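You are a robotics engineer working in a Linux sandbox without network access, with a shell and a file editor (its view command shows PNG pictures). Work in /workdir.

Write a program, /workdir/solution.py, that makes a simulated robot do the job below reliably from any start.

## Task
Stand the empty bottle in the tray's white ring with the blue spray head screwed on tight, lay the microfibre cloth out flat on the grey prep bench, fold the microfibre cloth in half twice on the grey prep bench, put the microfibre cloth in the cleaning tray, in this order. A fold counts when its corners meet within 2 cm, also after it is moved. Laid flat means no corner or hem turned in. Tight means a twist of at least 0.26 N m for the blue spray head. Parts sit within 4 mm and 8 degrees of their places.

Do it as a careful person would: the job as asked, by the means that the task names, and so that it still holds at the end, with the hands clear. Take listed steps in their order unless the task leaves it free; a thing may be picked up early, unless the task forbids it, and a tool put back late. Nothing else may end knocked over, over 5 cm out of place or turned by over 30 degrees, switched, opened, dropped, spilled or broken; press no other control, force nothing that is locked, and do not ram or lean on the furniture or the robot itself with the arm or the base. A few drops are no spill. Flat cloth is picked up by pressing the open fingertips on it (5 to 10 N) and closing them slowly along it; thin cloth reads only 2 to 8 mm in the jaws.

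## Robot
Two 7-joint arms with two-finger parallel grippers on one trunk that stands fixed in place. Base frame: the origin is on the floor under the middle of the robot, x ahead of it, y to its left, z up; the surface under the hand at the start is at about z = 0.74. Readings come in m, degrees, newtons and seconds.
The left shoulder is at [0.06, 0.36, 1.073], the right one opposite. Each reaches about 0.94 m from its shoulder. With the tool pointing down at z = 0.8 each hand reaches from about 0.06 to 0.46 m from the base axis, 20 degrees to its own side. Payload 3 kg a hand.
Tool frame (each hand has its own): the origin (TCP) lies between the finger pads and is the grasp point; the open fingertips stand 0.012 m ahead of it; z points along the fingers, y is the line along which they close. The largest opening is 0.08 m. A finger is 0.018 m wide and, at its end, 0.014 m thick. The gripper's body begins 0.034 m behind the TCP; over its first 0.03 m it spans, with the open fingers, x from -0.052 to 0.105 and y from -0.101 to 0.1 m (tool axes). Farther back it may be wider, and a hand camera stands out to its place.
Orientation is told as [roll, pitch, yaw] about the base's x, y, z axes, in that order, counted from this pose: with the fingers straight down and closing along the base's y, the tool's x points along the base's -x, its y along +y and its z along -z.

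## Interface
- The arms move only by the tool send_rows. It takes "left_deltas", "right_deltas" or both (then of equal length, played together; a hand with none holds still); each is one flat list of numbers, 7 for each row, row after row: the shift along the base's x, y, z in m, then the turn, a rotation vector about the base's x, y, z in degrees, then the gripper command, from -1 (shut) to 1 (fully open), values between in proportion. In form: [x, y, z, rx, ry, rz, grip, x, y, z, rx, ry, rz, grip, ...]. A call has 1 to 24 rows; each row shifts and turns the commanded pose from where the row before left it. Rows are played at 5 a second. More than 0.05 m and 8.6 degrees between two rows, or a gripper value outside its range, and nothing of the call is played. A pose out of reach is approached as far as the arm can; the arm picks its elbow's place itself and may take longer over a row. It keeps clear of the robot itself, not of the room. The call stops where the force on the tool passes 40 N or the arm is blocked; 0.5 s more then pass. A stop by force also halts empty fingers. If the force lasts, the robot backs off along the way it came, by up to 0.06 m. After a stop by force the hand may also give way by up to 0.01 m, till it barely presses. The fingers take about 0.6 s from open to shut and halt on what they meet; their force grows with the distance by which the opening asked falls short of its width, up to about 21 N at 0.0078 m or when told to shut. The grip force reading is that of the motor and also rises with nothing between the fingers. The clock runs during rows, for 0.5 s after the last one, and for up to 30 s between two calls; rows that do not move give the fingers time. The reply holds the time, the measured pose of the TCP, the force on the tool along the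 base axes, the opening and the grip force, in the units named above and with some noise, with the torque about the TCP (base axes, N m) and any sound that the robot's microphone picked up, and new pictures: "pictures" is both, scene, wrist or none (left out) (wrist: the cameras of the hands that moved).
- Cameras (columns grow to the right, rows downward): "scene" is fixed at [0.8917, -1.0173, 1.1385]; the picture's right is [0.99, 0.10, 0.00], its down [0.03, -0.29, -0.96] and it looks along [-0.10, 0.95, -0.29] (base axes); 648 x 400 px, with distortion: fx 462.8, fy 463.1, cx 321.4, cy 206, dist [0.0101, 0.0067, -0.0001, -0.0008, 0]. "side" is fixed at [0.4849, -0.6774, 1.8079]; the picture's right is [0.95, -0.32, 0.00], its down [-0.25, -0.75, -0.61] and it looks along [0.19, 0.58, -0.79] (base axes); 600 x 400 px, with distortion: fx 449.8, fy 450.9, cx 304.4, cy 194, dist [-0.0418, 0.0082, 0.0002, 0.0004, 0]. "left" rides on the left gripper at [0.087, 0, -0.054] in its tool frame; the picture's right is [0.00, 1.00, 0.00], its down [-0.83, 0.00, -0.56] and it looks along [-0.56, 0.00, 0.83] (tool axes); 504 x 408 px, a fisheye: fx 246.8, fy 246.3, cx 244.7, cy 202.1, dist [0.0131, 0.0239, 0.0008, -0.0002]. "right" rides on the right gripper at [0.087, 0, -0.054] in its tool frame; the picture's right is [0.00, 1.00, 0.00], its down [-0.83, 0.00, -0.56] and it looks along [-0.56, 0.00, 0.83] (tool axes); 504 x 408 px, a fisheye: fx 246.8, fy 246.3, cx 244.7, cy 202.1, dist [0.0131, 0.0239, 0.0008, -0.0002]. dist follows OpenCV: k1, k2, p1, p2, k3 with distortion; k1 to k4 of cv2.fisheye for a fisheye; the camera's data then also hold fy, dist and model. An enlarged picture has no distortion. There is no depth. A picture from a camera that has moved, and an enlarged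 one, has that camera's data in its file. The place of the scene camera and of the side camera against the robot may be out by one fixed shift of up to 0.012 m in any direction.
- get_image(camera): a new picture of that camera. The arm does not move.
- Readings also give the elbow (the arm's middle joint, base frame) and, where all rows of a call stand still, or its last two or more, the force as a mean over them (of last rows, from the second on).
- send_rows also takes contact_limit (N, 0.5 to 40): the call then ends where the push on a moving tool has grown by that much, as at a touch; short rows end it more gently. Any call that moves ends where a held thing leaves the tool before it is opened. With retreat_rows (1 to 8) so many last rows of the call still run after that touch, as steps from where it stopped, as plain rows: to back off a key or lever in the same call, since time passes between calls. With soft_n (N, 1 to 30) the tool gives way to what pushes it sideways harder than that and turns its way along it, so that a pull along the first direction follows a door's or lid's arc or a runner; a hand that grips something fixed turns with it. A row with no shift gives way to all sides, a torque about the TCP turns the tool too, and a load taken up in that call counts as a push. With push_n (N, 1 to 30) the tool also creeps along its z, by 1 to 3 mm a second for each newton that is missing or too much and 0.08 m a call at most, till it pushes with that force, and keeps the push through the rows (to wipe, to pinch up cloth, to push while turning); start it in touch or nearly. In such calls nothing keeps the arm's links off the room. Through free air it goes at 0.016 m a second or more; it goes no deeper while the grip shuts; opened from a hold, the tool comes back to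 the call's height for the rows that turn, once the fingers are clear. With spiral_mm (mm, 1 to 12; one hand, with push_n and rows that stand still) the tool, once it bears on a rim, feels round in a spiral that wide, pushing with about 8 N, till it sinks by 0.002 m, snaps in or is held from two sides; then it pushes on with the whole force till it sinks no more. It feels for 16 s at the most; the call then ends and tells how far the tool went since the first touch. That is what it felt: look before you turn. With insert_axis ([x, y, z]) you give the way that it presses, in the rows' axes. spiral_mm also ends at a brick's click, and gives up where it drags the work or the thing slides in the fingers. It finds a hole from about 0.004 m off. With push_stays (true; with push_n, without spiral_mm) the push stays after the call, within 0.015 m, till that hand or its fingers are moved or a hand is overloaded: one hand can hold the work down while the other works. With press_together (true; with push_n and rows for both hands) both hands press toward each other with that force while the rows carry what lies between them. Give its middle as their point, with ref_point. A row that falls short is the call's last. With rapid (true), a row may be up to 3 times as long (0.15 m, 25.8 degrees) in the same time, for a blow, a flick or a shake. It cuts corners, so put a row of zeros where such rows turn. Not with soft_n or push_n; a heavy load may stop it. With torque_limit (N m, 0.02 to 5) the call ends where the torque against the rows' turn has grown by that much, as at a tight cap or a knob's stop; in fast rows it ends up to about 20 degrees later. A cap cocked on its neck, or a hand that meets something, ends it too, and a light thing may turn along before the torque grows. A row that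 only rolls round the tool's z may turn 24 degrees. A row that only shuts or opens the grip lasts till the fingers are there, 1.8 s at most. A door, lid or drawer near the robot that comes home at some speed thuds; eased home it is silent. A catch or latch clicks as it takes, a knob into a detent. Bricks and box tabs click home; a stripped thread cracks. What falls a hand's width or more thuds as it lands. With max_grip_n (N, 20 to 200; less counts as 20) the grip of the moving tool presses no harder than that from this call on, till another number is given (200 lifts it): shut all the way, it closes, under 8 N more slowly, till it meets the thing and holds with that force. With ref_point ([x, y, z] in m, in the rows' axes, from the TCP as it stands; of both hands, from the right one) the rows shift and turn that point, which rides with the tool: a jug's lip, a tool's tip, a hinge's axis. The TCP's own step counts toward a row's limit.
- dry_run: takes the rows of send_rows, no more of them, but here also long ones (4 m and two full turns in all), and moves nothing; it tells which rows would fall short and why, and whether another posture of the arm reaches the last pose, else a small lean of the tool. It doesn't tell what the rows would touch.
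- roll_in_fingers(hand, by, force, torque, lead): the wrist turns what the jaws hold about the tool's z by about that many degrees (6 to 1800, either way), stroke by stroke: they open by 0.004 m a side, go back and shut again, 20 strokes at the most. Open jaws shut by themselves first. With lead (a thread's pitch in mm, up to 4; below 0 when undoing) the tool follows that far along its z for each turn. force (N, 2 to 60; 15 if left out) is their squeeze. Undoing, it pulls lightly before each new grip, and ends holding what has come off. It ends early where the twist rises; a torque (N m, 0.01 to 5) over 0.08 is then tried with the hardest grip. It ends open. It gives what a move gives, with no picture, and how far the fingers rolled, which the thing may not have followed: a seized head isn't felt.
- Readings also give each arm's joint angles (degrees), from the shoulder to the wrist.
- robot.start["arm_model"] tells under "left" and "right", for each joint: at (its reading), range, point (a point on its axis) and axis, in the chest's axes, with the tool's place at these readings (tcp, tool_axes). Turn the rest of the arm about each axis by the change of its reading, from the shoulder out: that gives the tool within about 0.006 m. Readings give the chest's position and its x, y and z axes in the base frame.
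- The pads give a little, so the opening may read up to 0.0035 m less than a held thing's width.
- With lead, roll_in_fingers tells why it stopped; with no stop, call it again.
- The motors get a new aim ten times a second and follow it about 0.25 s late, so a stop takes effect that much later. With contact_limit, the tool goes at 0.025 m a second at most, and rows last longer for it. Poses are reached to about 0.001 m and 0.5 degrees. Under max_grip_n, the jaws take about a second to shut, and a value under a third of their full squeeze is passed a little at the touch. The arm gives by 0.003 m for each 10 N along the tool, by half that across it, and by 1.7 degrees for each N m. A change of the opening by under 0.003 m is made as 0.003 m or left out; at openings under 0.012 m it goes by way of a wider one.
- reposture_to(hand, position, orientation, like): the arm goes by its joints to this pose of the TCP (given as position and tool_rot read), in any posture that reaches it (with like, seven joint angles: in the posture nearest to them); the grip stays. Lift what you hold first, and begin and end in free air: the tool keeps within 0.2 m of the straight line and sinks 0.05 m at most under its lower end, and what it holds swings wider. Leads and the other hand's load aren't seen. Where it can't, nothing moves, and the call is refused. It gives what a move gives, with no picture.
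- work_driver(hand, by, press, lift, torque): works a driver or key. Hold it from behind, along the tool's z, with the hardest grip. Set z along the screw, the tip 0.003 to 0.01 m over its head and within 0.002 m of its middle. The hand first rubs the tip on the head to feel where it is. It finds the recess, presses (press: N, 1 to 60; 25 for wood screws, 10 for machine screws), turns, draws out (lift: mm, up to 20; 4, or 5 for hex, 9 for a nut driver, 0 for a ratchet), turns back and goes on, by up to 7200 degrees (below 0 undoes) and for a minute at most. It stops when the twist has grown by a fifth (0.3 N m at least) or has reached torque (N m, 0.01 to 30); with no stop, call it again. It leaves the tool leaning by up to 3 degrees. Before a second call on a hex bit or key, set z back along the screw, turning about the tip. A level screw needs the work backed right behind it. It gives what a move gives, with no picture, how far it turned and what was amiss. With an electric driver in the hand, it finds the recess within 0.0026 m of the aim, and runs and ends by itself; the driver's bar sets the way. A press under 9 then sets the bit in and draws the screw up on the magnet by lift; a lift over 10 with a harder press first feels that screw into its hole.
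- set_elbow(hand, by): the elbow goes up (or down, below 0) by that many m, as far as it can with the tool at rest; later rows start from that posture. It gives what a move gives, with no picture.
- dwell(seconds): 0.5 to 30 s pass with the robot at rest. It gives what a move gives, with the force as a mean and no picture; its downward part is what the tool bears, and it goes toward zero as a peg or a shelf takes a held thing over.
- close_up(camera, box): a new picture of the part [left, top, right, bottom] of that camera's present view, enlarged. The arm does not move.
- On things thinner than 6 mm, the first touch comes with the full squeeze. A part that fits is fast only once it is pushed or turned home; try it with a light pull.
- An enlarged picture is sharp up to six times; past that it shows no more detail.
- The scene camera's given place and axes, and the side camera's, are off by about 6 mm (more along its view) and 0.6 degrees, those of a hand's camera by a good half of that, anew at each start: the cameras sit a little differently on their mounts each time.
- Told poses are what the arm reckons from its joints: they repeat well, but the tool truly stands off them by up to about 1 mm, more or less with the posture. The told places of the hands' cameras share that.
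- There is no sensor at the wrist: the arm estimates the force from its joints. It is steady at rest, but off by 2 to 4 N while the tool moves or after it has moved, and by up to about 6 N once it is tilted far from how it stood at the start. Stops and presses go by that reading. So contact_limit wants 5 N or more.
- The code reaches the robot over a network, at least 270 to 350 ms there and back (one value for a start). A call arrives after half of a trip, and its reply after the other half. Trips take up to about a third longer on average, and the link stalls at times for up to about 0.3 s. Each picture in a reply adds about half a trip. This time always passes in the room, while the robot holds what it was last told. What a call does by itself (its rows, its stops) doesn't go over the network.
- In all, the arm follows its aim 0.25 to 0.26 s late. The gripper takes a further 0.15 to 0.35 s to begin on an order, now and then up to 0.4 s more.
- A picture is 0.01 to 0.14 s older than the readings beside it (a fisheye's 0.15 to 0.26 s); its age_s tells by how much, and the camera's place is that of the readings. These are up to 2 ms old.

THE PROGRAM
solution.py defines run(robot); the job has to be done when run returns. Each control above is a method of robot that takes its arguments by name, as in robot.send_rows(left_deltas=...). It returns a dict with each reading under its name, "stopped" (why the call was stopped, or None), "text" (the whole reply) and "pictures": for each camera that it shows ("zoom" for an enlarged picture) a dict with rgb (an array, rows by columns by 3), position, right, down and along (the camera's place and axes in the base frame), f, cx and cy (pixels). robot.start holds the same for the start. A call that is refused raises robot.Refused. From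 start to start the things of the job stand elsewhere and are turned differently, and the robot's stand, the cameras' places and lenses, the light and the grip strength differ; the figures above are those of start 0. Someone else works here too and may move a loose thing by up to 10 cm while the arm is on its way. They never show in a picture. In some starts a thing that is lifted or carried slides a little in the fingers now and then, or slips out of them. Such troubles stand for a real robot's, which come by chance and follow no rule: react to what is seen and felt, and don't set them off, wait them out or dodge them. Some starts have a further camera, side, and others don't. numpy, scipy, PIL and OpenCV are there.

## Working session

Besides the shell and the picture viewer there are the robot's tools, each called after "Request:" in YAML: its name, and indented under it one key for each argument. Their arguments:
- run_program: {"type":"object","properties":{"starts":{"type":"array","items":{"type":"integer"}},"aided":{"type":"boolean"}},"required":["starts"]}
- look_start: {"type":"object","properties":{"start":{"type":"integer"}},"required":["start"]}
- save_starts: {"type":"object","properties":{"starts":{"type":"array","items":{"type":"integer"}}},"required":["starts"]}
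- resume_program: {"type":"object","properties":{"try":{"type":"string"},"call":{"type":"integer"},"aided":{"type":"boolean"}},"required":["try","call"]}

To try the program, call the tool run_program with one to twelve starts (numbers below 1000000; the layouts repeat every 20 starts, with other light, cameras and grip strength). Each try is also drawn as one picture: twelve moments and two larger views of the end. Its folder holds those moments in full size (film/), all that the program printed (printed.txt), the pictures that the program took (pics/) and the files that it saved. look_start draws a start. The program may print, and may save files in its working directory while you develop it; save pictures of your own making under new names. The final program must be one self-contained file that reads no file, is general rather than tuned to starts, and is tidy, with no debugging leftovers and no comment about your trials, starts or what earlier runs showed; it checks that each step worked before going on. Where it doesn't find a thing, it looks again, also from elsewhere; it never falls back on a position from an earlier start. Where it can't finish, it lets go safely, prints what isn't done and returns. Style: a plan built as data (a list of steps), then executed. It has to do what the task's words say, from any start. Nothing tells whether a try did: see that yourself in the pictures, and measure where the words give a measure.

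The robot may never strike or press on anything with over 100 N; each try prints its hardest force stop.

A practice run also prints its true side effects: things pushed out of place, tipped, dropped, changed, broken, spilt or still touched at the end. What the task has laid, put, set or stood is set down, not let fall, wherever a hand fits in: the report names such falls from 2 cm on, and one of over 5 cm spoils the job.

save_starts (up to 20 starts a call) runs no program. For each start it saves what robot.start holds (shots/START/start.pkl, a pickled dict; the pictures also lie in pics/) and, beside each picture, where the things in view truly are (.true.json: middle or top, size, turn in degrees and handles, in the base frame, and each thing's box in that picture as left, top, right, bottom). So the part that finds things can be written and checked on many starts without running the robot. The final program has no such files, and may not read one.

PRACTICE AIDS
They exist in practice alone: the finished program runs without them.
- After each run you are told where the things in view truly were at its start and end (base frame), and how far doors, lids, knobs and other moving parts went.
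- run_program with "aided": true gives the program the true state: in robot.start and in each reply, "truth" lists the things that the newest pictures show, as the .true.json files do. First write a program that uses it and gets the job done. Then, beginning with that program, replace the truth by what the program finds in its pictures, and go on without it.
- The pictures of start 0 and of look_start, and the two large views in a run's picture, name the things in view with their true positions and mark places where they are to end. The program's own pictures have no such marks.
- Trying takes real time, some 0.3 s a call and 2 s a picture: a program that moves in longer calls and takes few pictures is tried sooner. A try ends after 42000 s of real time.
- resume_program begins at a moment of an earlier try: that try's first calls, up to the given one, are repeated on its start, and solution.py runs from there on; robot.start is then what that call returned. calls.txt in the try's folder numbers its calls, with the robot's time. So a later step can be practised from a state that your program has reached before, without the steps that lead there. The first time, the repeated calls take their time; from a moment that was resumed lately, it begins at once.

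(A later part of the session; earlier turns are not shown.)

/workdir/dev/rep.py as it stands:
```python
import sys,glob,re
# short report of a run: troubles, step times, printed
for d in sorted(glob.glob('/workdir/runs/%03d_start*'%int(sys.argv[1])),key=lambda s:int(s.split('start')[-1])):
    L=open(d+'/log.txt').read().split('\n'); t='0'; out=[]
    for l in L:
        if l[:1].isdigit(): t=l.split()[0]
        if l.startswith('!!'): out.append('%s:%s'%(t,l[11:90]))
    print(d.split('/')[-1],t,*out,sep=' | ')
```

Request:
run_program:
  starts: [144,145,146,147,148,149,150,151,152,153,154,155]
  aided: true

```text
start 144: the program ran to its end; ended at 361 s after 132 calls; force stops 1, the hardest at 40 N; side effects: kit head on the floor; kit cloth is still touched; picture: runs/032_start144/film.png
truly, at the start (base frame, m): empty spray bottle middle [0.633, 0.014, 0.822], turned -91.0 degrees; blue spray head middle [0.632, -0.105, 0.844], turned -104.0 degrees; microfibre cloth middle [0.429, -0.193, 0.761], its own corners [[0.386, -0.087, 0.747], [0.407, -0.23, 0.742], [0.387, -0.179, 0.804], [0.508, -0.093, 0.742]], 30% lying open; grey prep bench top [0.665, 0.15, 0.74], turned -90.0 degrees; kit tray top [0.443, 0.46, 0.744], turned -90.0 degrees; new spray trigger middle [0.637, -0.086, 0.902], turned to -0.0 degrees (shut 0.0, open 22.0); steel stand middle [0.631, -0.111, 0.816], turned -104.0 degrees; cleaning tray middle [0.475, 0.46, 0.753], turned -90.0 degrees
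truly, at the end (base frame, m): empty spray bottle middle [0.451, 0.088, 0.763], turned 20.0 degrees; blue spray head middle [0.564, -1.046, 0.021], turned -128.0 degrees; microfibre cloth middle [0.385, -0.201, 0.753], its own corners [[0.387, -0.371, 0.774], [0.396, -0.112, 0.762], [0.27, -0.057, 0.746], [0.516, -0.183, 0.742]], 46% lying open; grey prep bench top [0.665, 0.15, 0.74], turned -90.0 degrees; kit tray top [0.443, 0.46, 0.744], turned -90.0 degrees; cleaning tray middle [0.475, 0.46, 0.753], turned -90.0 degrees; steel stand middle [0.631, -0.111, 0.816], turned -104.0 degrees; rim block box middle [0.685, -0.19, 0.5], turned -90.0 degrees
truly, parts that move: new spray trigger turns from 0 (shut) to 22 (open) degrees: -0 at the start, -0 to -0 on the way, -0 at the end
Could not lay the cloth out flat: a hand would strike the stand or the bottle
time cap

start 145: the program ran to its end; ended at 38 s after 28 calls; force stops 0; side effects: none; picture: runs/032_start145/film.png
truly, at the start (base frame, m): empty spray bottle middle [0.541, 0.063, 0.822], turned -113.0 degrees; blue spray head middle [0.586, -0.081, 0.844], turned -94.0 degrees; microfibre cloth middle [0.379, -0.143, 0.761], its own corners [[0.336, -0.037, 0.747], [0.357, -0.18, 0.742], [0.337, -0.129, 0.804], [0.458, -0.043, 0.742]], 30% lying open; grey prep bench top [0.615, 0.2, 0.74], turned -90.0 degrees; kit tray top [0.393, 0.51, 0.744], turned -90.0 degrees; new spray trigger middle [0.587, -0.062, 0.902], turned to -0.0 degrees (shut 0.0, open 22.0); steel stand middle [0.585, -0.087, 0.816], turned -94.0 degrees; cleaning tray middle [0.425, 0.51, 0.753], turned -90.0 degrees
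truly, at the end (base frame, m): empty spray bottle middle [0.541, 0.063, 0.822], turned -113.0 degrees; blue spray head middle [0.586, -0.081, 0.844], turned -94.0 degrees; microfibre cloth middle [0.379, -0.143, 0.761], its own corners [[0.336, -0.037, 0.747], [0.357, -0.18, 0.742], [0.337, -0.129, 0.804], [0.458, -0.043, 0.742]], 30% lying open; grey prep bench top [0.615, 0.2, 0.74], turned -90.0 degrees; kit tray top [0.393, 0.51, 0.744], turned -90.0 degrees; new spray trigger middle [0.587, -0.062, 0.902], turned to -0.0 degrees (shut 0.0, open 22.0); steel stand middle [0.585, -0.087, 0.816], turned -94.0 degrees
truly, parts that move: new spray trigger turns from 0 (shut) to 22 (open) degrees: -0 at the start, -0 to -0 on the way, -0 at the end
Could not find the tray and its ring: stopped in row 2 (right hand): the arm was blocked (hand on something outside); the commanded pose is now the measured one
Could not find the tray and its ring: stopped in row 2 (right hand): the arm was blocked (hand on something outside); the commanded pose is now the measured one
Could not find the tray and its ring: stopped in row 2 (right hand): the arm was blocked (hand on something outside); the commanded pose is now the measured one
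Could not find the tray and its ring: stopped in row 2 (right hand): the arm was blocked (hand on something outside); the commanded pose is now the measured one
Not done: find the tray and its ring; find the bottle and the spray head; quick; lay the cloth out flat; fold the cloth in half; fold the cloth in half again; put the cloth in the tray; take the hands clear

start 146: the program ran to its end; ended at 361 s after 157 calls; force stops 0; side effects: kit head on the floor; picture: runs/032_start146/film.png
truly, at the start (base frame, m): empty spray bottle middle [0.538, -0.002, 0.822], turned -89.0 degrees; blue spray head middle [0.59, -0.098, 0.844], turned -120.0 degrees; microfibre cloth middle [0.379, -0.193, 0.761], its own corners [[0.336, -0.087, 0.747], [0.357, -0.23, 0.742], [0.337, -0.179, 0.804], [0.458, -0.093, 0.742]], 30% lying open; grey prep bench top [0.615, 0.15, 0.74], turned -90.0 degrees; kit tray top [0.393, 0.46, 0.744], turned -90.0 degrees; new spray trigger middle [0.6, -0.082, 0.902], turned to -0.0 degrees (shut 0.0, open 22.0); steel stand middle [0.587, -0.103, 0.816], turned -120.0 degrees
truly, at the end (base frame, m): empty spray bottle middle [0.531, 0.498, 0.826], turned -96.0 degrees; blue spray head middle [0.59, -1.264, 0.021], turned 41.0 degrees; microfibre cloth middle [0.382, 0.118, 0.749], its own corners [[0.456, 0.066, 0.758], [0.465, 0.049, 0.754], [0.466, 0.052, 0.744], [0.451, 0.056, 0.745]], 27% lying open; grey prep bench top [0.615, 0.15, 0.74], turned -90.0 degrees; kit tray top [0.392, 0.459, 0.744], turned -90.0 degrees; steel stand middle [0.587, -0.103, 0.816], turned -120.0 degrees; cleaning tray middle [0.424, 0.459, 0.753], turned -90.0 degrees
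truly, parts that move: new spray trigger turns from 0 (shut) to 22 (open) degrees: -0 at the start, -0 to -0 on the way, -0 at the end
Could not lay the cloth out flat: the cloth is not where it was
flat t274 open 1.0
fold1 [14 15] 15.0
fold_again t333 xy 20 3d 24
time cap

start 147: the program ran to its end; ended at 272 s after 124 calls; force stops 0; side effects: none; picture: runs/032_start147/film.png
truly, at the start (base frame, m): empty spray bottle middle [0.643, 0.117, 0.822], turned -70.0 degrees; blue spray head middle [0.67, 0.006, 0.844], turned -58.0 degrees; microfibre cloth middle [0.479, -0.093, 0.761], its own corners [[0.436, 0.013, 0.747], [0.457, -0.13, 0.742], [0.437, -0.079, 0.804], [0.558, 0.007, 0.742]], 30% lying open; grey prep bench top [0.715, 0.25, 0.74], turned -90.0 degrees; kit tray top [0.493, 0.56, 0.744], turned -90.0 degrees; new spray trigger middle [0.66, 0.022, 0.902], turned to -0.0 degrees (shut 0.0, open 22.0); steel stand middle [0.673, 0.001, 0.816], turned -58.0 degrees
truly, at the end (base frame, m): empty spray bottle middle [0.632, 0.599, 0.826], turned -65.0 degrees; blue spray head middle [0.798, -0.721, 0.021], turned 132.0 degrees; microfibre cloth middle [0.5, 0.573, 0.753], its own corners [[0.582, 0.513, 0.753], [0.58, 0.507, 0.746], [0.579, 0.527, 0.756], [0.57, 0.507, 0.757]], 26% lying open; grey prep bench top [0.715, 0.25, 0.74], turned -90.0 degrees; kit tray top [0.493, 0.56, 0.744], turned -90.0 degrees; cleaning tray middle [0.525, 0.56, 0.753], turned -90.0 degrees
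truly, parts that move: new spray trigger turns from 0 (shut) to 22 (open) degrees: -0 at the start, -0 to -0 on the way, -0 at the end
flat t161 open 1.0
fold1 [0 6] 16.0
fold_again t217 xy 25 3d 25
stow_cloth t262 xy 21 3d 22
Done.

start 148: the program ran to its end; ended at 353 s after 154 calls; force stops 1, the hardest at 50 N; side effects: none; picture: runs/032_start148/film.png
truly, at the start (base frame, m): empty spray bottle middle [0.532, -0.017, 0.822], turned -99.0 degrees; blue spray head middle [0.542, -0.103, 0.844], turned -84.0 degrees; microfibre cloth middle [0.379, -0.193, 0.761], its own corners [[0.336, -0.087, 0.747], [0.357, -0.23, 0.742], [0.337, -0.179, 0.804], [0.458, -0.093, 0.742]], 30% lying open; grey prep bench top [0.615, 0.15, 0.74], turned -90.0 degrees; kit tray top [0.393, 0.46, 0.744], turned -90.0 degrees; new spray trigger middle [0.54, -0.084, 0.902], turned to -0.0 degrees (shut 0.0, open 22.0); steel stand middle [0.542, -0.109, 0.816], turned -84.0 degrees
truly, at the end (base frame, m): empty spray bottle middle [0.623, -0.049, 0.763], turned -103.0 degrees; blue spray head middle [0.54, -0.104, 0.844], turned -49.0 degrees; microfibre cloth middle [0.361, -0.243, 0.752], its own corners [[0.269, -0.146, 0.742], [0.415, -0.304, 0.745], [0.486, -0.355, 0.753], [0.394, -0.074, 0.765]], 50% lying open; grey prep bench top [0.615, 0.15, 0.74], turned -90.0 degrees; kit tray top [0.393, 0.46, 0.744], turned -90.0 degrees; new spray trigger middle [0.528, -0.089, 0.902], turned to -0.0 degrees (shut 0.0, open 22.0); steel stand middle [0.543, -0.109, 0.816], turned -84.0 degrees; cleaning tray middle [0.425, 0.46, 0.753], turned -90.0 degrees
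truly, parts that move: new spray trigger turns from 0 (shut) to 22 (open) degrees: -0 at the start, -0 to -0 on the way, -0 at the end
Could not lay the cloth out flat: stopped in row 7 (right hand): the force on the tool passed its limit at 50 N (the readings are from after the stop); the commanded pose is now the measured one
Could not lay the cloth out flat: the cloth is not where it was
Could not lay the cloth out flat: the cloth is not where it was
Could not lay the cloth out flat: the cloth is not where it was
Could not lay the cloth out flat: the cloth is not where it was
Could not lay the cloth out flat: the cloth is not where it was
Not done: lay the cloth out flat; fold the cloth in half; fold the cloth in half again; put the cloth in the tray; take the hands clear

start 149: the program ran to its end; ended at 362 s after 143 calls; force stops 0; side effects: kit cloth is still touched; picture: runs/032_start149/film.png
truly, at the start (base frame, m): empty spray bottle middle [0.56, -0.019, 0.822], turned -94.0 degrees; blue spray head middle [0.52, -0.12, 0.844], turned -72.0 degrees; microfibre cloth middle [0.379, -0.243, 0.761], its own corners [[0.336, -0.137, 0.747], [0.357, -0.28, 0.742], [0.337, -0.229, 0.804], [0.458, -0.143, 0.742]], 30% lying open; grey prep bench top [0.615, 0.1, 0.74], turned -90.0 degrees; kit tray top [0.393, 0.41, 0.744], turned -90.0 degrees; new spray trigger middle [0.514, -0.102, 0.902], turned to -0.0 degrees (shut 0.0, open 22.0); steel stand middle [0.522, -0.126, 0.816], turned -72.0 degrees
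truly, at the end (base frame, m): empty spray bottle middle [0.532, 0.45, 0.826], turned -102.0 degrees; blue spray head middle [0.475, -0.332, 0.761], turned 145.0 degrees; microfibre cloth middle [0.376, -0.215, 0.746], its own corners [[0.335, -0.171, 0.745], [0.416, -0.019, 0.742], [0.208, -0.167, 0.742], [0.377, -0.384, 0.772]], 69% lying open; grey prep bench top [0.615, 0.1, 0.74], turned -90.0 degrees; kit tray top [0.393, 0.41, 0.744], turned -90.0 degrees; steel stand middle [0.522, -0.126, 0.816], turned -72.0 degrees; new spray trigger middle [0.524, -0.295, 0.753], turned to -0.0 degrees (shut 0.0, open 22.0)
truly, parts that move: new spray trigger turns from 0 (shut) to 22 (open) degrees: -0 at the start, -0 to -0 on the way, -0 at the end
Could not lay the cloth out flat: the cloth is not where it was
Could not lay the cloth out flat: a hand would strike the stand or the bottle
time cap

start 150: the program ran to its end; ended at 305 s after 141 calls; force stops 0; side effects: kit head on the floor; picture: runs/032_start150/film.png
truly, at the start (base frame, m): empty spray bottle middle [0.639, -0.02, 0.822], turned -97.0 degrees; blue spray head middle [0.578, -0.148, 0.844], turned -74.0 degrees; microfibre cloth middle [0.429, -0.243, 0.761], its own corners [[0.386, -0.137, 0.747], [0.407, -0.28, 0.742], [0.387, -0.229, 0.804], [0.508, -0.143, 0.742]], 30% lying open; grey prep bench top [0.665, 0.1, 0.74], turned -90.0 degrees; kit tray top [0.443, 0.41, 0.744], turned -90.0 degrees; new spray trigger middle [0.573, -0.129, 0.902], turned to -0.0 degrees (shut 0.0, open 22.0); steel stand middle [0.58, -0.153, 0.816], turned -74.0 degrees; cleaning tray middle [0.475, 0.41, 0.753], turned -90.0 degrees
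truly, at the end (base frame, m): empty spray bottle middle [0.583, 0.449, 0.826], turned -102.0 degrees; blue spray head middle [0.168, -0.92, 0.021], turned 161.0 degrees; microfibre cloth middle [0.447, 0.435, 0.754], its own corners [[0.522, 0.377, 0.754], [0.517, 0.365, 0.746], [0.528, 0.381, 0.763], [0.505, 0.353, 0.748]], 26% lying open; grey prep bench top [0.665, 0.1, 0.74], turned -90.0 degrees; kit tray top [0.443, 0.41, 0.744], turned -90.0 degrees; cleaning tray middle [0.475, 0.41, 0.753], turned -90.0 degrees; steel stand middle [0.58, -0.153, 0.816], turned -74.0 degrees
truly, parts that move: new spray trigger turns from 0 (shut) to 22 (open) degrees: -0 at the start, -0 to -0 on the way, -0 at the end
flat t164 open 1.0
fold1 [ 1 10] 17.0
fold_again t234 xy 38 3d 43
stow_cloth t294 xy 36 3d 39
Done.

start 151: the program ran to its end; ended at 362 s after 161 calls; force stops 0; side effects: kit head on the floor; kit cloth is still touched; picture: runs/032_start151/film.png
truly, at the start (base frame, m): empty spray bottle middle [0.552, -0.03, 0.822], turned -101.0 degrees; blue spray head middle [0.577, -0.16, 0.844], turned -87.0 degrees; microfibre cloth middle [0.379, -0.243, 0.761], its own corners [[0.336, -0.137, 0.747], [0.357, -0.28, 0.742], [0.337, -0.229, 0.804], [0.458, -0.143, 0.742]], 30% lying open; grey prep bench top [0.615, 0.1, 0.74], turned -90.0 degrees; kit tray top [0.393, 0.41, 0.744], turned -90.0 degrees; new spray trigger middle [0.576, -0.141, 0.902], turned to -0.0 degrees (shut 0.0, open 22.0); steel stand middle [0.577, -0.166, 0.816], turned -87.0 degrees
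truly, at the end (base frame, m): empty spray bottle middle [0.515, 0.396, 0.826], turned -96.0 degrees; microfibre cloth middle [0.375, 0.375, 0.753], its own corners [[0.441, 0.284, 0.749], [0.426, 0.295, 0.749], [0.42, 0.297, 0.759], [0.443, 0.314, 0.75]], 28% lying open; grey prep bench top [0.615, 0.1, 0.74], turned -90.0 degrees; kit tray top [0.377, 0.35, 0.744], turned -88.0 degrees; cleaning tray middle [0.409, 0.351, 0.753], turned -88.0 degrees; steel stand middle [0.577, -0.166, 0.816], turned -87.0 degrees
truly, parts that move: new spray trigger turns from 0 (shut) to 22 (open) degrees: -0 at the start, -0 to -0 on the way, -0 at the end
flat t217 open 1.0
fold1 [13  7] 13.0
fold_again t277 xy 25 3d 26
time cap

start 152: the program ran to its end; ended at 361 s after 149 calls; force stops 0; side effects: kit head on the floor; kit cloth is still touched; picture: runs/032_start152/film.png
truly, at the start (base frame, m): empty spray bottle middle [0.569, 0.061, 0.822], turned -91.0 degrees; blue spray head middle [0.586, -0.066, 0.844], turned -111.0 degrees; microfibre cloth middle [0.379, -0.143, 0.761], its own corners [[0.336, -0.037, 0.747], [0.357, -0.18, 0.742], [0.337, -0.129, 0.804], [0.458, -0.043, 0.742]], 30% lying open; grey prep bench top [0.615, 0.2, 0.74], turned -90.0 degrees; kit tray top [0.393, 0.51, 0.744], turned -90.0 degrees; new spray trigger middle [0.593, -0.048, 0.902], turned to -0.0 degrees (shut 0.0, open 22.0); steel stand middle [0.584, -0.072, 0.816], turned -111.0 degrees
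truly, at the end (base frame, m): empty spray bottle middle [0.532, 0.551, 0.826], turned -101.0 degrees; blue spray head middle [0.338, -0.602, 0.089], turned 79.0 degrees; microfibre cloth middle [0.626, 0.167, 0.769], its own corners [[0.701, 0.189, 0.849], [0.687, 0.227, 0.852], [0.716, 0.079, 0.747], [0.723, 0.075, 0.75]], 35% lying open; grey prep bench top [0.615, 0.2, 0.74], turned -90.0 degrees; kit tray top [0.393, 0.51, 0.744], turned -90.0 degrees; steel stand middle [0.584, -0.072, 0.816], turned -111.0 degrees; cleaning tray middle [0.425, 0.51, 0.753], turned -90.0 degrees
truly, parts that move: new spray trigger turns from 0 (shut) to 22 (open) degrees: -0 at the start, -0 to -0 on the way, -0 at the end
Could not lay the cloth out flat: a pose is out of reach
flat t305 open 0.99
fold1 [9 8] 9.0
time cap

start 153: the program ran to its end; ended at 216 s after 124 calls; force stops 2, the hardest at 67 N; side effects: none; picture: runs/032_start153/film.png
truly, at the start (base frame, m): empty spray bottle middle [0.588, -0.02, 0.822], turned -98.0 degrees; blue spray head middle [0.588, -0.13, 0.844], turned -63.0 degrees; microfibre cloth middle [0.429, -0.243, 0.761], its own corners [[0.386, -0.137, 0.747], [0.407, -0.28, 0.742], [0.387, -0.229, 0.804], [0.508, -0.143, 0.742]], 30% lying open; grey prep bench top [0.665, 0.1, 0.74], turned -90.0 degrees; kit tray top [0.443, 0.41, 0.744], turned -90.0 degrees; new spray trigger middle [0.58, -0.113, 0.902], turned to -0.0 degrees (shut 0.0, open 22.0); steel stand middle [0.591, -0.135, 0.816], turned -63.0 degrees
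truly, at the end (base frame, m): empty spray bottle middle [0.398, -0.06, 0.763], turned -97.0 degrees; blue spray head middle [0.528, -0.228, 0.761], turned 167.0 degrees; microfibre cloth middle [0.374, -0.208, 0.748], its own corners [[0.394, -0.422, 0.755], [0.461, -0.107, 0.742], [0.338, -0.071, 0.759], [0.515, -0.201, 0.747]], 56% lying open; grey prep bench top [0.665, 0.1, 0.74], turned -90.0 degrees; kit tray top [0.443, 0.41, 0.744], turned -90.0 degrees; steel stand middle [0.591, -0.135, 0.816], turned -63.0 degrees; new spray trigger middle [0.534, -0.289, 0.753], turned to -0.0 degrees (shut 0.0, open 22.0); cleaning tray middle [0.475, 0.41, 0.753], turned -90.0 degrees
truly, parts that move: new spray trigger turns from 0 (shut) to 22 (open) degrees: -0 at the start, -0 to -0 on the way, -0 at the end
Could not lay the cloth out flat: the cloth is not where it was
Could not lay the cloth out flat: stopped in row 5 (right hand): the force on the tool passed its limit at 67 N (the readings are from after the stop); the commanded pose is now the measured one
Could not lay the cloth out flat: the cloth is not where it was
Could not lay the cloth out flat: the cloth is not where it was
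Could not lay the cloth out flat: the cloth is not where it was
Could not lay the cloth out flat: the cloth is not where it was
Not done: lay the cloth out flat; fold the cloth in half; fold the cloth in half again; put the cloth in the tray; take the hands clear

start 154: the program ran to its end; ended at 364 s after 139 calls; force stops 0; side effects: kit cloth is still touched; picture: runs/032_start154/film.png
truly, at the start (base frame, m): empty spray bottle middle [0.549, 0.023, 0.822], turned -85.0 degrees; blue spray head middle [0.577, -0.067, 0.844], turned -94.0 degrees; microfibre cloth middle [0.379, -0.193, 0.761], its own corners [[0.336, -0.087, 0.747], [0.357, -0.23, 0.742], [0.337, -0.179, 0.804], [0.458, -0.093, 0.742]], 30% lying open; grey prep bench top [0.615, 0.15, 0.74], turned -90.0 degrees; kit tray top [0.393, 0.46, 0.744], turned -90.0 degrees; new spray trigger middle [0.578, -0.048, 0.902], turned to -0.0 degrees (shut 0.0, open 22.0); steel stand middle [0.577, -0.073, 0.816], turned -94.0 degrees
truly, at the end (base frame, m): empty spray bottle middle [0.532, 0.502, 0.826], turned -85.0 degrees; blue spray head middle [0.721, -0.095, 0.761], turned -104.0 degrees; microfibre cloth middle [0.403, -0.19, 0.747], its own corners [[0.335, -0.338, 0.757], [0.393, -0.158, 0.742], [0.415, -0.002, 0.749], [0.359, -0.117, 0.748]], 56% lying open; grey prep bench top [0.615, 0.15, 0.74], turned -90.0 degrees; kit tray top [0.393, 0.46, 0.744], turned -90.0 degrees; steel stand middle [0.577, -0.073, 0.816], turned -94.0 degrees; cleaning tray middle [0.425, 0.46, 0.753], turned -90.0 degrees; new spray trigger middle [0.708, -0.148, 0.789], turned to -0.0 degrees (shut 0.0, open 22.0); rim block box middle [0.635, -0.19, 0.5],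 turned -90.0 degrees
truly, parts that move: new spray trigger turns from 0 (shut) to 22 (open) degrees: -0 at the start, -0 to -0 on the way, -0 at the end
Could not lay the cloth out flat: a pose is out of reach
time cap

start 155: the program ran to its end; ended at 361 s after 153 calls; force stops 1, the hardest at 40 N; side effects: kit cloth is still touched; picture: runs/032_start155/film.png
truly, at the start (base frame, m): empty spray bottle middle [0.637, -0.012, 0.822], turned -104.0 degrees; blue spray head middle [0.589, -0.13, 0.844], turned -95.0 degrees; microfibre cloth middle [0.429, -0.243, 0.761], its own corners [[0.386, -0.137, 0.747], [0.407, -0.28, 0.742], [0.387, -0.229, 0.804], [0.508, -0.143, 0.742]], 30% lying open; grey prep bench top [0.665, 0.1, 0.74], turned -90.0 degrees; kit tray top [0.443, 0.41, 0.744], turned -90.0 degrees; new spray trigger middle [0.591, -0.111, 0.902], turned to -0.0 degrees (shut 0.0, open 22.0); steel stand middle [0.589, -0.136, 0.816], turned -95.0 degrees; cleaning tray middle [0.475, 0.41, 0.753], turned -90.0 degrees
truly, at the end (base frame, m): empty spray bottle middle [0.434, 0.282, 0.764], turned -91.0 degrees; blue spray head middle [0.581, -0.111, 0.771], turned 141.0 degrees; microfibre cloth middle [0.542, 0.16, 0.746], its own corners [[0.679, 0.037, 0.766], [0.374, 0.044, 0.743], [0.389, 0.258, 0.791], [0.669, 0.235, 0.746]], 84% lying open; grey prep bench top [0.665, 0.1, 0.74], turned -90.0 degrees; kit tray top [0.442, 0.414, 0.744], turned -91.0 degrees; steel stand middle [0.589, -0.136, 0.816], turned -95.0 degrees; new spray trigger middle [0.561, -0.167, 0.757], turned to -0.0 degrees (shut 0.0, open 22.0); cleaning tray middle [0.474, 0.414, 0.753], turned -91.0 degrees
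truly, parts that move: new spray trigger turns from 0 (shut) to 22 (open) degrees: -0 at the start, -0 to -0 on the way, -0 at the end
Could not lay the cloth out flat: no corner of the doubled cloth lies free
Could not lay the cloth out flat: the cloth is not where it was
Could not lay the cloth out flat: the cloth is not where it was
time cap
```

```bash
cd /workdir; python dev/rep.py 32; grep -H '^##' runs/032_start*/log.txt | sed 's/runs\/032_//'; cat dev/fast.py
```

```text
032_start144 | 360 | 199:'a hand would strike the stand or the bottle')
032_start145 | 38 | 1:'stopped in row 2 (right hand): the arm was blocked (hand on something outside) | 11:'stopped in row 2 (right hand): the arm was blocked (hand on something outside) | 20:'stopped in row 2 (right hand): the arm was blocked (hand on something outside) | 29:'stopped in row 2 (right hand): the arm was blocked (hand on something outside)
032_start146 | 361 | 170:'the cloth is not where it was')
032_start147 | 272
032_start148 | 353 | 166:'stopped in row 7 (right hand): the force on the tool passed its limit at 50 N  | 272:'the cloth is not where it was') | 289:'the cloth is not where it was') | 306:'the cloth is not where it was') | 324:'the cloth is not where it was') | 342:'the cloth is not where it was')
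032_start149 | 362 | 158:'the cloth is not where it was') | 230:'a hand would strike the stand or the bottle')
032_start150 | 305
032_start151 | 362
032_start152 | 360 | 163:'a pose is out of reach')
032_start153 | 215 | 103:'the cloth is not where it was') | 130:'stopped in row 5 (right hand): the force on the tool passed its limit at 67 N  | 150:'the cloth is not where it was') | 168:'the cloth is not where it was') | 187:'the cloth is not where it was') | 206:'the cloth is not where it was')
032_start154 | 364 | 162:'a pose is out of reach')
032_start155 | 361 | 184:'no corner of the doubled cloth lies free') | 208:'the cloth is not where it was') | 230:'the cloth is not where it was')
start146/log.txt:## flat t274 1.0 (2, 2, 0)
start146/log.txt:## f1 t307 (15 -3 8 7) (14 2 9 5) top22 d173 b270 a1
start146/log.txt:## f2 t333 z5 (16 -3 5) (15 -6 15) (4 11 21) xy 20 3d 24 top42 d175 b137 a1
start147/log.txt:## flat t161 1.0 (0, 3, 1)
start147/log.txt:## f1 t192 (0 0 18 2) (-6 2 10 10) top21 d168 b268 a4
start147/log.txt:## f2 t217 z2 (2 0 10) (-12 -7 13) (-6 17 13) xy 25 3d 25 top39 d177 b139 a3
start147/log.txt:## slid t241 z2 (1 0 9) (-13 -7 12) (-6 18 12) xy 25 3d 25 top33 d177 b139 a-2
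start147/log.txt:## tray t262 z6 (2 6 13) (-10 0 17) (-1 20 16) xy 21 3d 22 top38 d181 b141 a-1
start150/log.txt:## flat t164 1.0 (0, 2, 2)
start150/log.txt:## f1 t196 (1 1 17 2) (-9 4 16 2) top23 d168 b270 a3
start150/log.txt:## f2 t234 z2 (3 8 14) (-16 -25 2) (-2 11 23) xy 38 3d 43 top40 d176 b152 a5
start150/log.txt:## slid t271 z2 (3 7 14) (-16 -25 2) (-1 10 20) xy 38 3d 42 top37 d174 b151 a0
start150/log.txt:## tray t294 z6 (4 12 14) (-11 -13 8) (9 17 23) xy 36 3d 39 top41 d185 b151 a-6
start151/log.txt:## flat t217 1.0 (1, 3, 2)
start151/log.txt:## f1 t254 (-12 -4 7 6) (-6 -2 14 12) top25 d172 b272 a6
start151/log.txt:## f2 t277 z4 (-13 -4 5) (-20 -3 17) (-6 18 7) xy 25 3d 26 top52 d178 b139 a6
start151/log.txt:## slid t308 z4 (-12 -4 5) (-20 -4 17) (-5 17 6) xy 25 3d 28 top38 d177 b138 a0
start152/log.txt:## flat t305 0.99 (2, 0, 2)
start152/log.txt:## f1 t340 (6 -5 10 7) (9 -3 8 6) top25 d170 b272 a9

# ================= short preamble: head and bottle are put away by the true state
def _quick(job):
    b = job.body; _state(b)
    bottle = np.array(_truth['empty spray bottle']['centre'][:2]); head = np.array(_truth['blue spray head']['centre'][:2])
    yaw = yaw_of('right', job.head[:3], pointing_down(nearest_turn(job.head[5], middle_yaw('right', job.head), 180)))
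    if distance(head, job.stand) > 0.015: raise Trouble('moved')
    b.move(right=[To(job.head[:3] + 0.06 * UP, pointing_down(yaw), 0.05), wait(1), To(job.head[:3], step=0.02), wait(1), To(opening=SHUT, rows=5),
                  To(at(job.stand, TUBE_CLEAR + 0.01), step=0.03), To([0.62, job.stand[1] - 0.36, TUBE_CLEAR]), To(opening=OPEN, rows=3)], may_stop=True)
    travel_alone(job, left=To(at(bottle, 1.0), pointing_down(-30), OPEN)); b.picture('left'); _state(b)
    bottle = np.array(_truth['empty spray bottle']['centre'][:2])
    b.move(left=[To(at(bottle, 0.96)), To(at(bottle, 0.893), step=0.02), wait(1), To(opening=SHUT, rows=5), To(at(bottle, 0.94)),
                 To(at(job.ring, 0.94), step=0.04), wait(2), To(at(job.ring, 0.901), step=0.012), To(opening=OPEN, rows=4), To(at(job.ring, 1.0))], may_stop=True)
    b.posts['bottle'] = Post(job.ring, 0.04, 0.945)
_see_tray = see_tray
def see_tray(job):
    post = job.body.posts.pop('bottle', None)
    try: return _see_tray(job)
    finally:
        if post: job.body.posts['bottle'] = post
PLAN[2:6] = [Step('quick', _quick, PLAN[1].do, 3)]
```

```bash
cd /workdir; cat src/a_geom.py src/c_body.py
```

```text
"""Screws the spray head on the bottle, stands it in the tray's ring, then flattens, folds and stows the cloth.

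Lengths are in metres and angles in degrees, in the robot's base frame.
"""
from collections import namedtuple
from contextlib import suppress

import cv2
import numpy as np
from scipy.optimize import least_squares
from scipy.spatial.transform import Rotation

HANDS = ('left', 'right')
SHOULDER = {'left': np.array([0.06, 0.36]), 'right': np.array([0.06, -0.36])}
OWN_SIDE = {'left': np.array([0.0, 1.0]), 'right': np.array([0.0, -1.0])}
CAMERA_ON_TOOL = np.array([0.087, 0.0, -0.054])
UP = np.array([0.0, 0.0, 1.0])
BENCH = 0.74


class Trouble(Exception):
    """A step did not go as it should."""


# ---------------------------------------------------------------- geometry

def turned(vector):
    """The rotation matrix of a rotation vector."""
    return Rotation.from_rotvec(np.asarray(vector, float), degrees=True).as_matrix()


def tool_frame(roll=0.0, pitch=0.0, yaw=0.0):
    """The tool's axes as columns, for angles as the robot tells them."""
    return Rotation.from_euler('xyz', [roll, pitch, yaw], degrees=True).as_matrix() @ np.diag([-1.0, 1.0, -1.0])


def pointing_down(yaw):
    return tool_frame(yaw=yaw)


def frame_from(z_axis, x_axis):
    z_axis = unit(z_axis)
    x_axis = unit(x_axis - z_axis * (z_axis @ x_axis))
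    return np.stack([x_axis, np.cross(z_axis, x_axis), z_axis], 1)


def unit(vector):
    vector = np.asarray(vector, float)
    return vector / np.linalg.norm(vector)


def distance(a, b):
    return float(np.linalg.norm(np.asarray(a) - b))


def bearing(vector):
    return float(np.degrees(np.arctan2(vector[1], vector[0])))


def heading(angle):
    return np.array([np.cos(np.radians(angle)), np.sin(np.radians(angle))])


def leftward(vector):
    return np.array([-vector[1], vector[0]])


def at(xy, z):
    return np.array([xy[0], xy[1], z])


def nearest_turn(angle, near, period=360.0):
    """The angle, shifted by whole periods to lie nearest to another."""
    return near + (angle - near + period / 2) % period - period / 2


def circle(radius, z, count=48):
    angles = np.linspace(0, 2 * np.pi, count, endpoint=False)
    return np.stack([radius * np.cos(angles), radius * np.sin(angles), np.full(count, z)], 1)


# ---------------------------------------------------------------- cameras

class Picture:
    """A picture with the place of its camera; the rows of `axes` are its right, down and along."""

    def __init__(self, camera, data):
        self.camera = camera
        self.rgb = without_cast(data['rgb'])
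        self.told_position = self.position = np.array(data['position'], float)
        self.told_axes = self.axes = np.array([data['right'], data['down'], data['along']], float)
        self.focal = np.array([data['f'], data.get('fy', data['f'])])
        self.centre = np.array([data['cx'], data['cy']])
        self.fisheye = data.get('model') == 'fisheye'
        self.dist = np.zeros(5) if data.get('dist') is None else np.array(data['dist'], float)

    def remount(self, error):
        """Allows for a camera that sits off its told place by a shift and a turn in its own axes."""
        self.position = self.told_position + error[:3] @ self.told_axes
        self.axes = turned(error[3:]).T @ self.told_axes
        return self

    def counted_from(self, place, frame):
        """Expresses the camera's place and axes in another frame."""
        self.position, self.axes = (self.position - place) @ frame, self.axes @ frame
        return self

    def _stretch(self, squared):
        """By how much the lens scales a radius (for a fisheye, an angle) whose square is given."""
        k = self.dist
        if self.fisheye:
            return 1 + squared * (k[0] + squared * (k[1] + squared * (k[2] + squared * k[3])))
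        return 1 + squared * (k[0] + squared * (k[1] + squared * k[4]))

    def pixels(self, points):
        local = (np.asarray(points, float) - self.position) @ self.axes.T
        radius = np.linalg.norm(local[..., :2], axis=-1, keepdims=True) + 1e-12
        depth = local[..., 2:]
        spread = np.arctan2(radius, depth) if self.fisheye else radius / np.maximum(depth, 1e-3)
        return local[..., :2] / radius * spread * self._stretch(spread ** 2) * self.focal + self.centre

    def rays(self, pixels):
        flat = (np.asarray(pixels, float) - self.centre) / self.focal
        radius = np.linalg.norm(flat, axis=-1, keepdims=True) + 1e-12
        spread = radius
        for _ in range(12):
            spread = radius / self._stretch(spread ** 2)
        angle = spread if self.fisheye else np.arctan(spread)
        return np.concatenate([flat / radius * np.sin(angle), np.cos(angle)], -1) @ self.axes

    def on_level(self, pixels, z):
        """Where the rays through these pixels come down to the height z."""
        rays = self.rays(pixels)
        return self.position[:2] + rays[..., :2] * (z - self.position[2]) / np.minimum(rays[..., 2:], -1e-3)

    def shows(self, points):
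        pixels = self.pixels(points)
        return np.all((pixels > 2) & (pixels < np.array(self.rgb.shape[1::-1]) - 3), axis=-1)

    def colours(self, pixels):
        pixels = pixels.astype(np.float32)
        return cv2.remap(self.rgb, pixels[..., 0], pixels[..., 1], cv2.INTER_LINEAR)

    def pixel_size(self, point):
        return distance(point, self.position) / self.focal[0]

    def box_round(self, pixels):
        low, high = pixels.min(0), pixels.max(0)
        half = 0.6 * (high - low).max() + 6
        size = np.array(self.rgb.shape[1::-1])
        return [int(v) for v in (*np.maximum((low + high) / 2 - half, 0), *np.minimum((low + high) / 2 + half, size))]


class Chart:
    """A picture redrawn as seen from above at one height: rows run along x, columns along y."""

    def __init__(self, picture, low, high, z, cell):
        self.low, self.cell = np.array(low, float), cell
        x, y = np.meshgrid(np.arange(low[0], high[0], cell), np.arange(low[1], high[1], cell), indexing='ij')
        points = np.stack([x, y, np.full_like(x, z)], -1)
        pixels = picture.pixels(points)
        self.rgb = picture.colours(pixels)
        self.seen = picture.shows(points)
        if picture.fisheye:
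            self.seen &= clear_of_hand(picture, pixels)

    def places(self, pixels):
        return self.low + np.asarray(pixels, float)[..., ::-1] * self.cell


def clear_of_hand(picture, pixels):
    """Whether these pixels of a hand's fisheye lie inside its image circle and off the open fingers and palm."""
    across, down = np.moveaxis((pixels - picture.centre) / picture.focal, -1, 0)
    return (np.hypot(across, down) < 1.1) & (down < np.where(np.abs(across) < 0.33, 0.55, 0.23))


def without_cast(rgb):
    """The picture, smoothed a little and balanced so that its greyish parts are neutral."""
    rgb = cv2.GaussianBlur(rgb.astype(np.float32), (0, 0), 0.8)
    low, high = rgb.min(-1), rgb.max(-1)
    greyish = rgb[(low > 0.6 * high) & (low > 40) & (high < 245)]
    if len(greyish) < 100:
        return rgb
    return rgb / np.median(greyish / greyish.mean(1, keepdims=True), axis=0)


def yellowness(rgb):
    return (rgb[..., 1] - rgb[..., 2]) / (rgb[..., 1] + rgb[..., 2] + 10)


def yellow(rgb):
    return yellowness(rgb) > 0.3


def deep_yellow(rgb):
    return yellowness(rgb) > 0.72


def pale_yellow(rgb):
    """The label's colour, which is less deep than the cloth's, away from the cloth's blurred edges."""
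    cloth = cv2.morphologyEx(deep_yellow(rgb).astype(np.uint8), cv2.MORPH_OPEN, np.ones((5, 5)))
    return yellow(rgb) & (cv2.dilate(cloth, np.ones((11, 11))) == 0)


def lightness(rgb):
    return np.log(rgb.mean(-1) + 10)


def blue(rgb):
    return (rgb[..., 2] - rgb[..., 0]) / (rgb[..., 2] + rgb[..., 0] + 20) > 0.14


def blobs(mask, least_area, least_width=3):
    """The outlines of a mask's patches, largest first."""
    brush = cv2.getStructuringElement(cv2.MORPH_ELLIPSE, (least_width | 1,) * 2)
    mask = cv2.morphologyEx(mask.astype(np.uint8), cv2.MORPH_OPEN, brush)
    outlines, _ = cv2.findContours(mask, cv2.RETR_EXTERNAL, cv2.CHAIN_APPROX_NONE)
    outlines = sorted(outlines, key=cv2.contourArea, reverse=True)
    return [o[:, 0].astype(np.float32) for o in outlines if cv2.contourArea(o) >= least_area]


# ---------------------------------------------------------------- the robot

# A waypoint of one hand; what is None stays as it is. `step` is the longest shift of a row on the way to it.
To = namedtuple('To', 'place frame opening rows step ramp', defaults=(None, None, None, 1, None, False))
# An upright obstacle.
Post = namedtuple('Post', 'place radius top')
OPEN, SHUT = 0.08, 0.0
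WRIST_BEHIND_TOOL, TIPS_AHEAD = 0.21, 0.012
CRUISE = 1.0
OUT_OF_REACH = 'a pose is out of reach'
# Points on the underside of a hand in its own axes: fingers, palm, the box on its back, camera and flange.
HAND_BULK = np.array([(0, y, z) for y, z in ((0, 0.012), (0.025, 0.012), (0.05, 0.005), (0.065, -0.02))]
                     + [(x, y, -0.036) for x in (-0.018, 0.018) for y in (0.02, 0.04, 0.06, 0.08, 0.1)]
                     + [(x, 0.015, -0.048) for x in (-0.052, -0.035, 0.04, 0.06, 0.08, 0.1, 0.112)]
                     + [(x, y, -0.11) for x, y in ((-0.05, 0.0), (-0.035, 0.035), (0.035, 0.035))])
HAND_BULK = np.concatenate([HAND_BULK, HAND_BULK * [1, -1, 1]])
# The hand and the wrist behind it as balls: middles in the hand's axes, and radii.
HAND_BALLS = np.array([(*point, 0.008) for point in HAND_BULK] + [(0, 0, -z, 0.075) for z in (0.19, 0.25, 0.31)])


def wait(rows):
    return To(rows=rows)


def grip_command(opening):
    return float(np.clip(2 * opening / OPEN - 1, -1, 1))


class Body:
    """Moves the hands through waypoints, takes pictures and keeps the newest readings."""

    def __init__(self, robot):
        self.robot = robot
        self.readings = dict(robot.start)
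        self.cameras = list(robot.start['pictures'])
        self.mounts = {hand: Mount() for hand in HANDS}
        self.openings = {hand: self.width(hand) for hand in HANDS}
        self.aims = {}
        self.posts = {}

    def place(self, hand):
        return np.array(self.readings[hand + '_position'])

    def frame(self, hand):
        return tool_frame(*self.readings[hand + '_tool_rot'])

    def tips(self, hand):
        return self.place(hand) + TIPS_AHEAD * self.frame(hand)[:, 2]

    def yaw(self, hand):
        return yaw_of(hand, *self.aim(hand))

    def width(self, hand):
        return self.readings[hand + '_width']

    def aim(self, hand):
        return self.aims.get(hand) or (self.place(hand), self.frame(hand))

    def is_at(self, hand, goal):
        place, frame = self.aim(hand)
        return (distance(place, goal.place) < 0.001 and np.allclose(frame, goal.frame, atol=0.01)
                and goal.opening in (None, self.openings[hand]))

    def clearance(self, place, frame):
        """The gap between a hand in this pose and the nearest post."""
        points = HAND_BULK @ frame.T + place
        return min((np.hypot(np.maximum(np.linalg.norm(points[:, :2] - post.place, axis=1) - post.radius, 0),
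                             np.maximum(points[:, 2] - post.top, 0)).min() for post in self.posts.values()),
                   default=1.0)

    def track(self, hand, rows):
        """The poses that a hand goes through in these rows, from the present one on."""
        poses = [self.aim(hand)]
        for row in np.repeat(np.reshape(rows, (-1, 7)), 3, axis=0) / 3:
            poses.append((poses[-1][0] + row[:3], turned(row[3:6]) @ poses[-1][1]))
        return poses

    def passes_posts(self, hand, rows):
        gaps = [self.clearance(*pose) for pose in self.track(hand, rows)]
        return min(gaps) >= min(0.008, gaps[0] - 0.001)

    def keeps_apart(self, rows):
        """Whether two hands that work side by side stay clear of each other."""
        still = np.zeros_like(next(iter(rows.values())))
        pairs = zip(*(self.track(hand, rows.get(hand, still)) for hand in HANDS))
        gaps = [room_between(*pair) if max(frame[2, 2] for _, frame in pair) < -0.7 else 1.0 for pair in pairs]
        return min(gaps) >= min(0.02, gaps[0] - 0.002)

    def raise_elbow(self, hand):
        """Brings an elbow that has swung aside, where it may be in the other arm's way, back over its arm."""
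        wrist = self.place(hand) - WRIST_BEHIND_TOOL * self.frame(hand)[:, 2]
        aside = (self.readings[hand + '_elbow'][:2] - SHOULDER[hand]) @ leftward(unit(wrist[:2] - SHOULDER[hand]))
        if abs(aside) > 0.1:
            with suppress(self.robot.Refused):
                self.readings.update(self.robot.set_elbow(hand=hand, by=0.25))

    def travel(self, **goals):
        """Brings hands through free air to their goals, or near them where an arm gets no farther."""
        def go(hands):
            routes = {hand: self._route(hand, goals[hand]) for hand in hands if not self.is_at(hand, goals[hand])}
            return routes and self.move(step=0.05, turn=15, may_stop=True, **routes)

        stop = go(goals)
        for _ in range(3):
            if stop != OUT_OF_REACH:
                break
            for hand in sorted(goals, key=lambda hand: -abs(goals[hand].place[1])):
                self.raise_elbow(hand)
                if stop := go([hand]):
                    offset = goals[hand].place[:2] - SHOULDER[hand]
                    goals[hand] = goals[hand]._replace(place=goals[hand].place + at(unit(offset), 0) * 0.02 * np.sign(0.5 - np.linalg.norm(offset)))
                    break
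        if stop:
            raise Trouble(stop)

    def _route(self, hand, goal):
        """Up, across and down, over the posts if need be."""
        here, frame = self.aim(hand)
        for floor in (0.0, CRUISE):
            level = max(here[2], goal.place[2], floor)
            route = [To(within_reach(hand, at(here, level), frame) if level > here[2] + 0.05 else at(here, level)),
                     goal._replace(place=within_reach(hand, at(goal.place, level), goal.frame) if level > goal.place[2] + 0.05
                                   else at(goal.place, level)), To(goal.place), wait(1)]
            if self.passes_posts(hand, self._rows({hand: route}, 0.05, 15)[0][hand]):
                break
        return route

    def picture(self, camera, box=None):
        if box is None:
            reply = self.robot.get_image(camera=camera)
        else:
            reply = self.robot.close_up(camera=camera, box=box)
        self.readings.update(reply)
        picture = Picture(camera, reply['pictures'][camera if box is None else 'zoom'])
        return picture.remount(self.mounts[camera].error) if camera in self.mounts else picture

    def move(self, step=0.045, turn=12.0, may_stop=False, left=None, right=None, **options):
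        """Plays both hands' waypoints in time with each other. Returns why the robot stopped early, if it did."""
        paths = {hand: [path] if isinstance(path, To) else path
                 for hand, path in zip(HANDS, (left, right)) if path}
        rows, ends = self._rows(paths, step, turn)
        if not all(self.passes_posts(hand, rows[hand]) for hand in rows):
            raise Trouble('a hand would strike the stand or the bottle')
        if not self.keeps_apart(rows):
            if may_stop:
                return OUT_OF_REACH
            raise Trouble('the hands would meet')
        if 'push_n' not in options and any(np.linalg.norm(row[:3]) > 0.0499 or np.linalg.norm(row[3:6]) > 8.55
                                           for hand in rows for row in rows[hand]):
            options['rapid'] = True
        for first in range(0, max(map(len, rows.values())), 24):
            part = {hand: rows[hand][first:first + 24] for hand in rows}
            deltas = {hand + '_deltas': np.ravel(part[hand]).tolist() for hand in part}
            reply = self.robot.send_rows(**deltas, **options)
            self.readings.update(reply)
            self.openings.update({hand: (part[hand][-1][6] + 1) * OPEN / 2 for hand in part})
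            stop = reply['stopped'] or (OUT_OF_REACH if 'out of reach' in reply['text'] else None)
            if stop:
                self.aims.clear()
                if may_stop:
                    return stop
                raise Trouble(stop)
        for hand in paths:
            self.aims[hand] = None if 'push_n' in options else ends[hand]
        return None

    def _rows(self, paths, step, turn):
        state = {hand: (*self.aim(hand), grip_command(self.openings[hand])) for hand in paths}
        rows = {hand: [] for hand in paths}
        for index in range(max(map(len, paths.values()))):
            legs, count = {}, 1
            for hand, path in paths.items():
                goal = path[index] if index < len(path) else To()
                place, frame, grip = state[hand]
                state[hand] = (place if goal.place is None else np.asarray(goal.place, float),
                               frame if goal.frame is None else goal.frame,
                               grip if goal.opening is None else grip_command(goal.opening))
                shift = state[hand][0] - place
                swing = swing_between(hand, (place, frame), state[hand][:2])
                count = max(count, goal.rows, int(np.ceil(np.linalg.norm(shift) / (goal.step or step) - 1e-6)),
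                            int(np.ceil(np.linalg.norm(swing) / turn - 1e-6)))
                legs[hand] = (np.concatenate([shift, swing]), grip if goal.ramp else state[hand][2], state[hand][2])
            for hand, (change, grip_before, grip_after) in legs.items():
                grips = np.linspace(grip_before, grip_after, count + 1)[1:]
                rows[hand] += [[*(change / count), grip] for grip in grips]
        return rows, {hand: state[hand][:2] for hand in paths}


def room_between(*poses):
    """The gap between two hands in these poses."""
    first, second = (HAND_BALLS[:, :3] @ frame.T + place for place, frame in poses)
    return (np.linalg.norm(first[:, None] - second, axis=-1) - HAND_BALLS[:, 3] - HAND_BALLS[:, 3:]).min()


def middle_yaw(hand, place):
    """The yaw at which the wrist can turn about 135 degrees either way."""
    return bearing(place[:2] - SHOULDER[hand]) + (45 if hand == 'right' else -45)


def yaw_of(hand, place, frame):
    """A hand's turn about the vertical, counted round the middle of its wrist's range."""
    return nearest_turn(bearing(-frame[:2, 0]), middle_yaw(hand, place))


def swing_between(hand, start, end):
    """The rotation vector from one pose to another, by the way round that the wrist can go."""
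    swing = Rotation.from_matrix(end[1] @ start[1].T).as_rotvec(degrees=True)
    both_down = max(start[1][2, 2], end[1][2, 2]) < -0.5
    if both_down and abs(swing[2]) > 60 and swing[2] * (yaw_of(hand, *end) - yaw_of(hand, *start)) < 0:
        swing -= 360 * unit(swing)
    return swing


def yaw_closing_along(hand, place, axis):
    """The handier of the two yaws at which the fingers close along this axis."""
    return nearest_turn(bearing(axis) + 90, middle_yaw(hand, place) + (-23 if hand == 'right' else 23), 180)


def beyond_reach(hand, wrist):
    """By how much a place of the wrist lies too far from its shoulder (below 0: too near), and in which direction."""
    offset = wrist[:2] - SHOULDER[hand]
    radius, longest = np.linalg.norm(offset), np.sqrt(0.69 ** 2 - (wrist[2] - 1.073) ** 2) + 0.085
    return max(radius - longest, 0) - max(0.34 - radius, 0), offset / radius


def leaning(hand, place, yaw, **details):
    """A waypoint with the tool pointing down, or leaning as much as it must to get there."""
    excess, way = beyond_reach(hand, place + WRIST_BEHIND_TOOL * UP)
    lean = np.degrees(np.arcsin(np.clip(excess / 0.17, -0.55, 0.55)))
    return To(place, turned(at(-leftward(way), 0) * lean) @ pointing_down(yaw), **details)


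def tilted(goal, toward, angle):
    """The waypoint with the wrist swung about the fingertips in a level direction."""
    frame = turned(at(leftward(toward), 0) * angle) @ goal.frame
    return goal._replace(place=goal.place + TIPS_AHEAD * (goal.frame - frame)[:, 2], frame=frame)


def within_reach(hand, place, frame):
    excess, way = beyond_reach(hand, place - WRIST_BEHIND_TOOL * frame[:, 2])
    return place - at(way, 0) * excess


def overlooking(hand, spot, height, yaw):
    """A waypoint that puts the hand's camera over this spot, or as near to that as the arm reaches."""
    frame = tool_frame(0, 17, yaw)
    return To(within_reach(hand, at(spot, BENCH + height) - frame @ CAMERA_ON_TOOL, frame), frame, OPEN)
```

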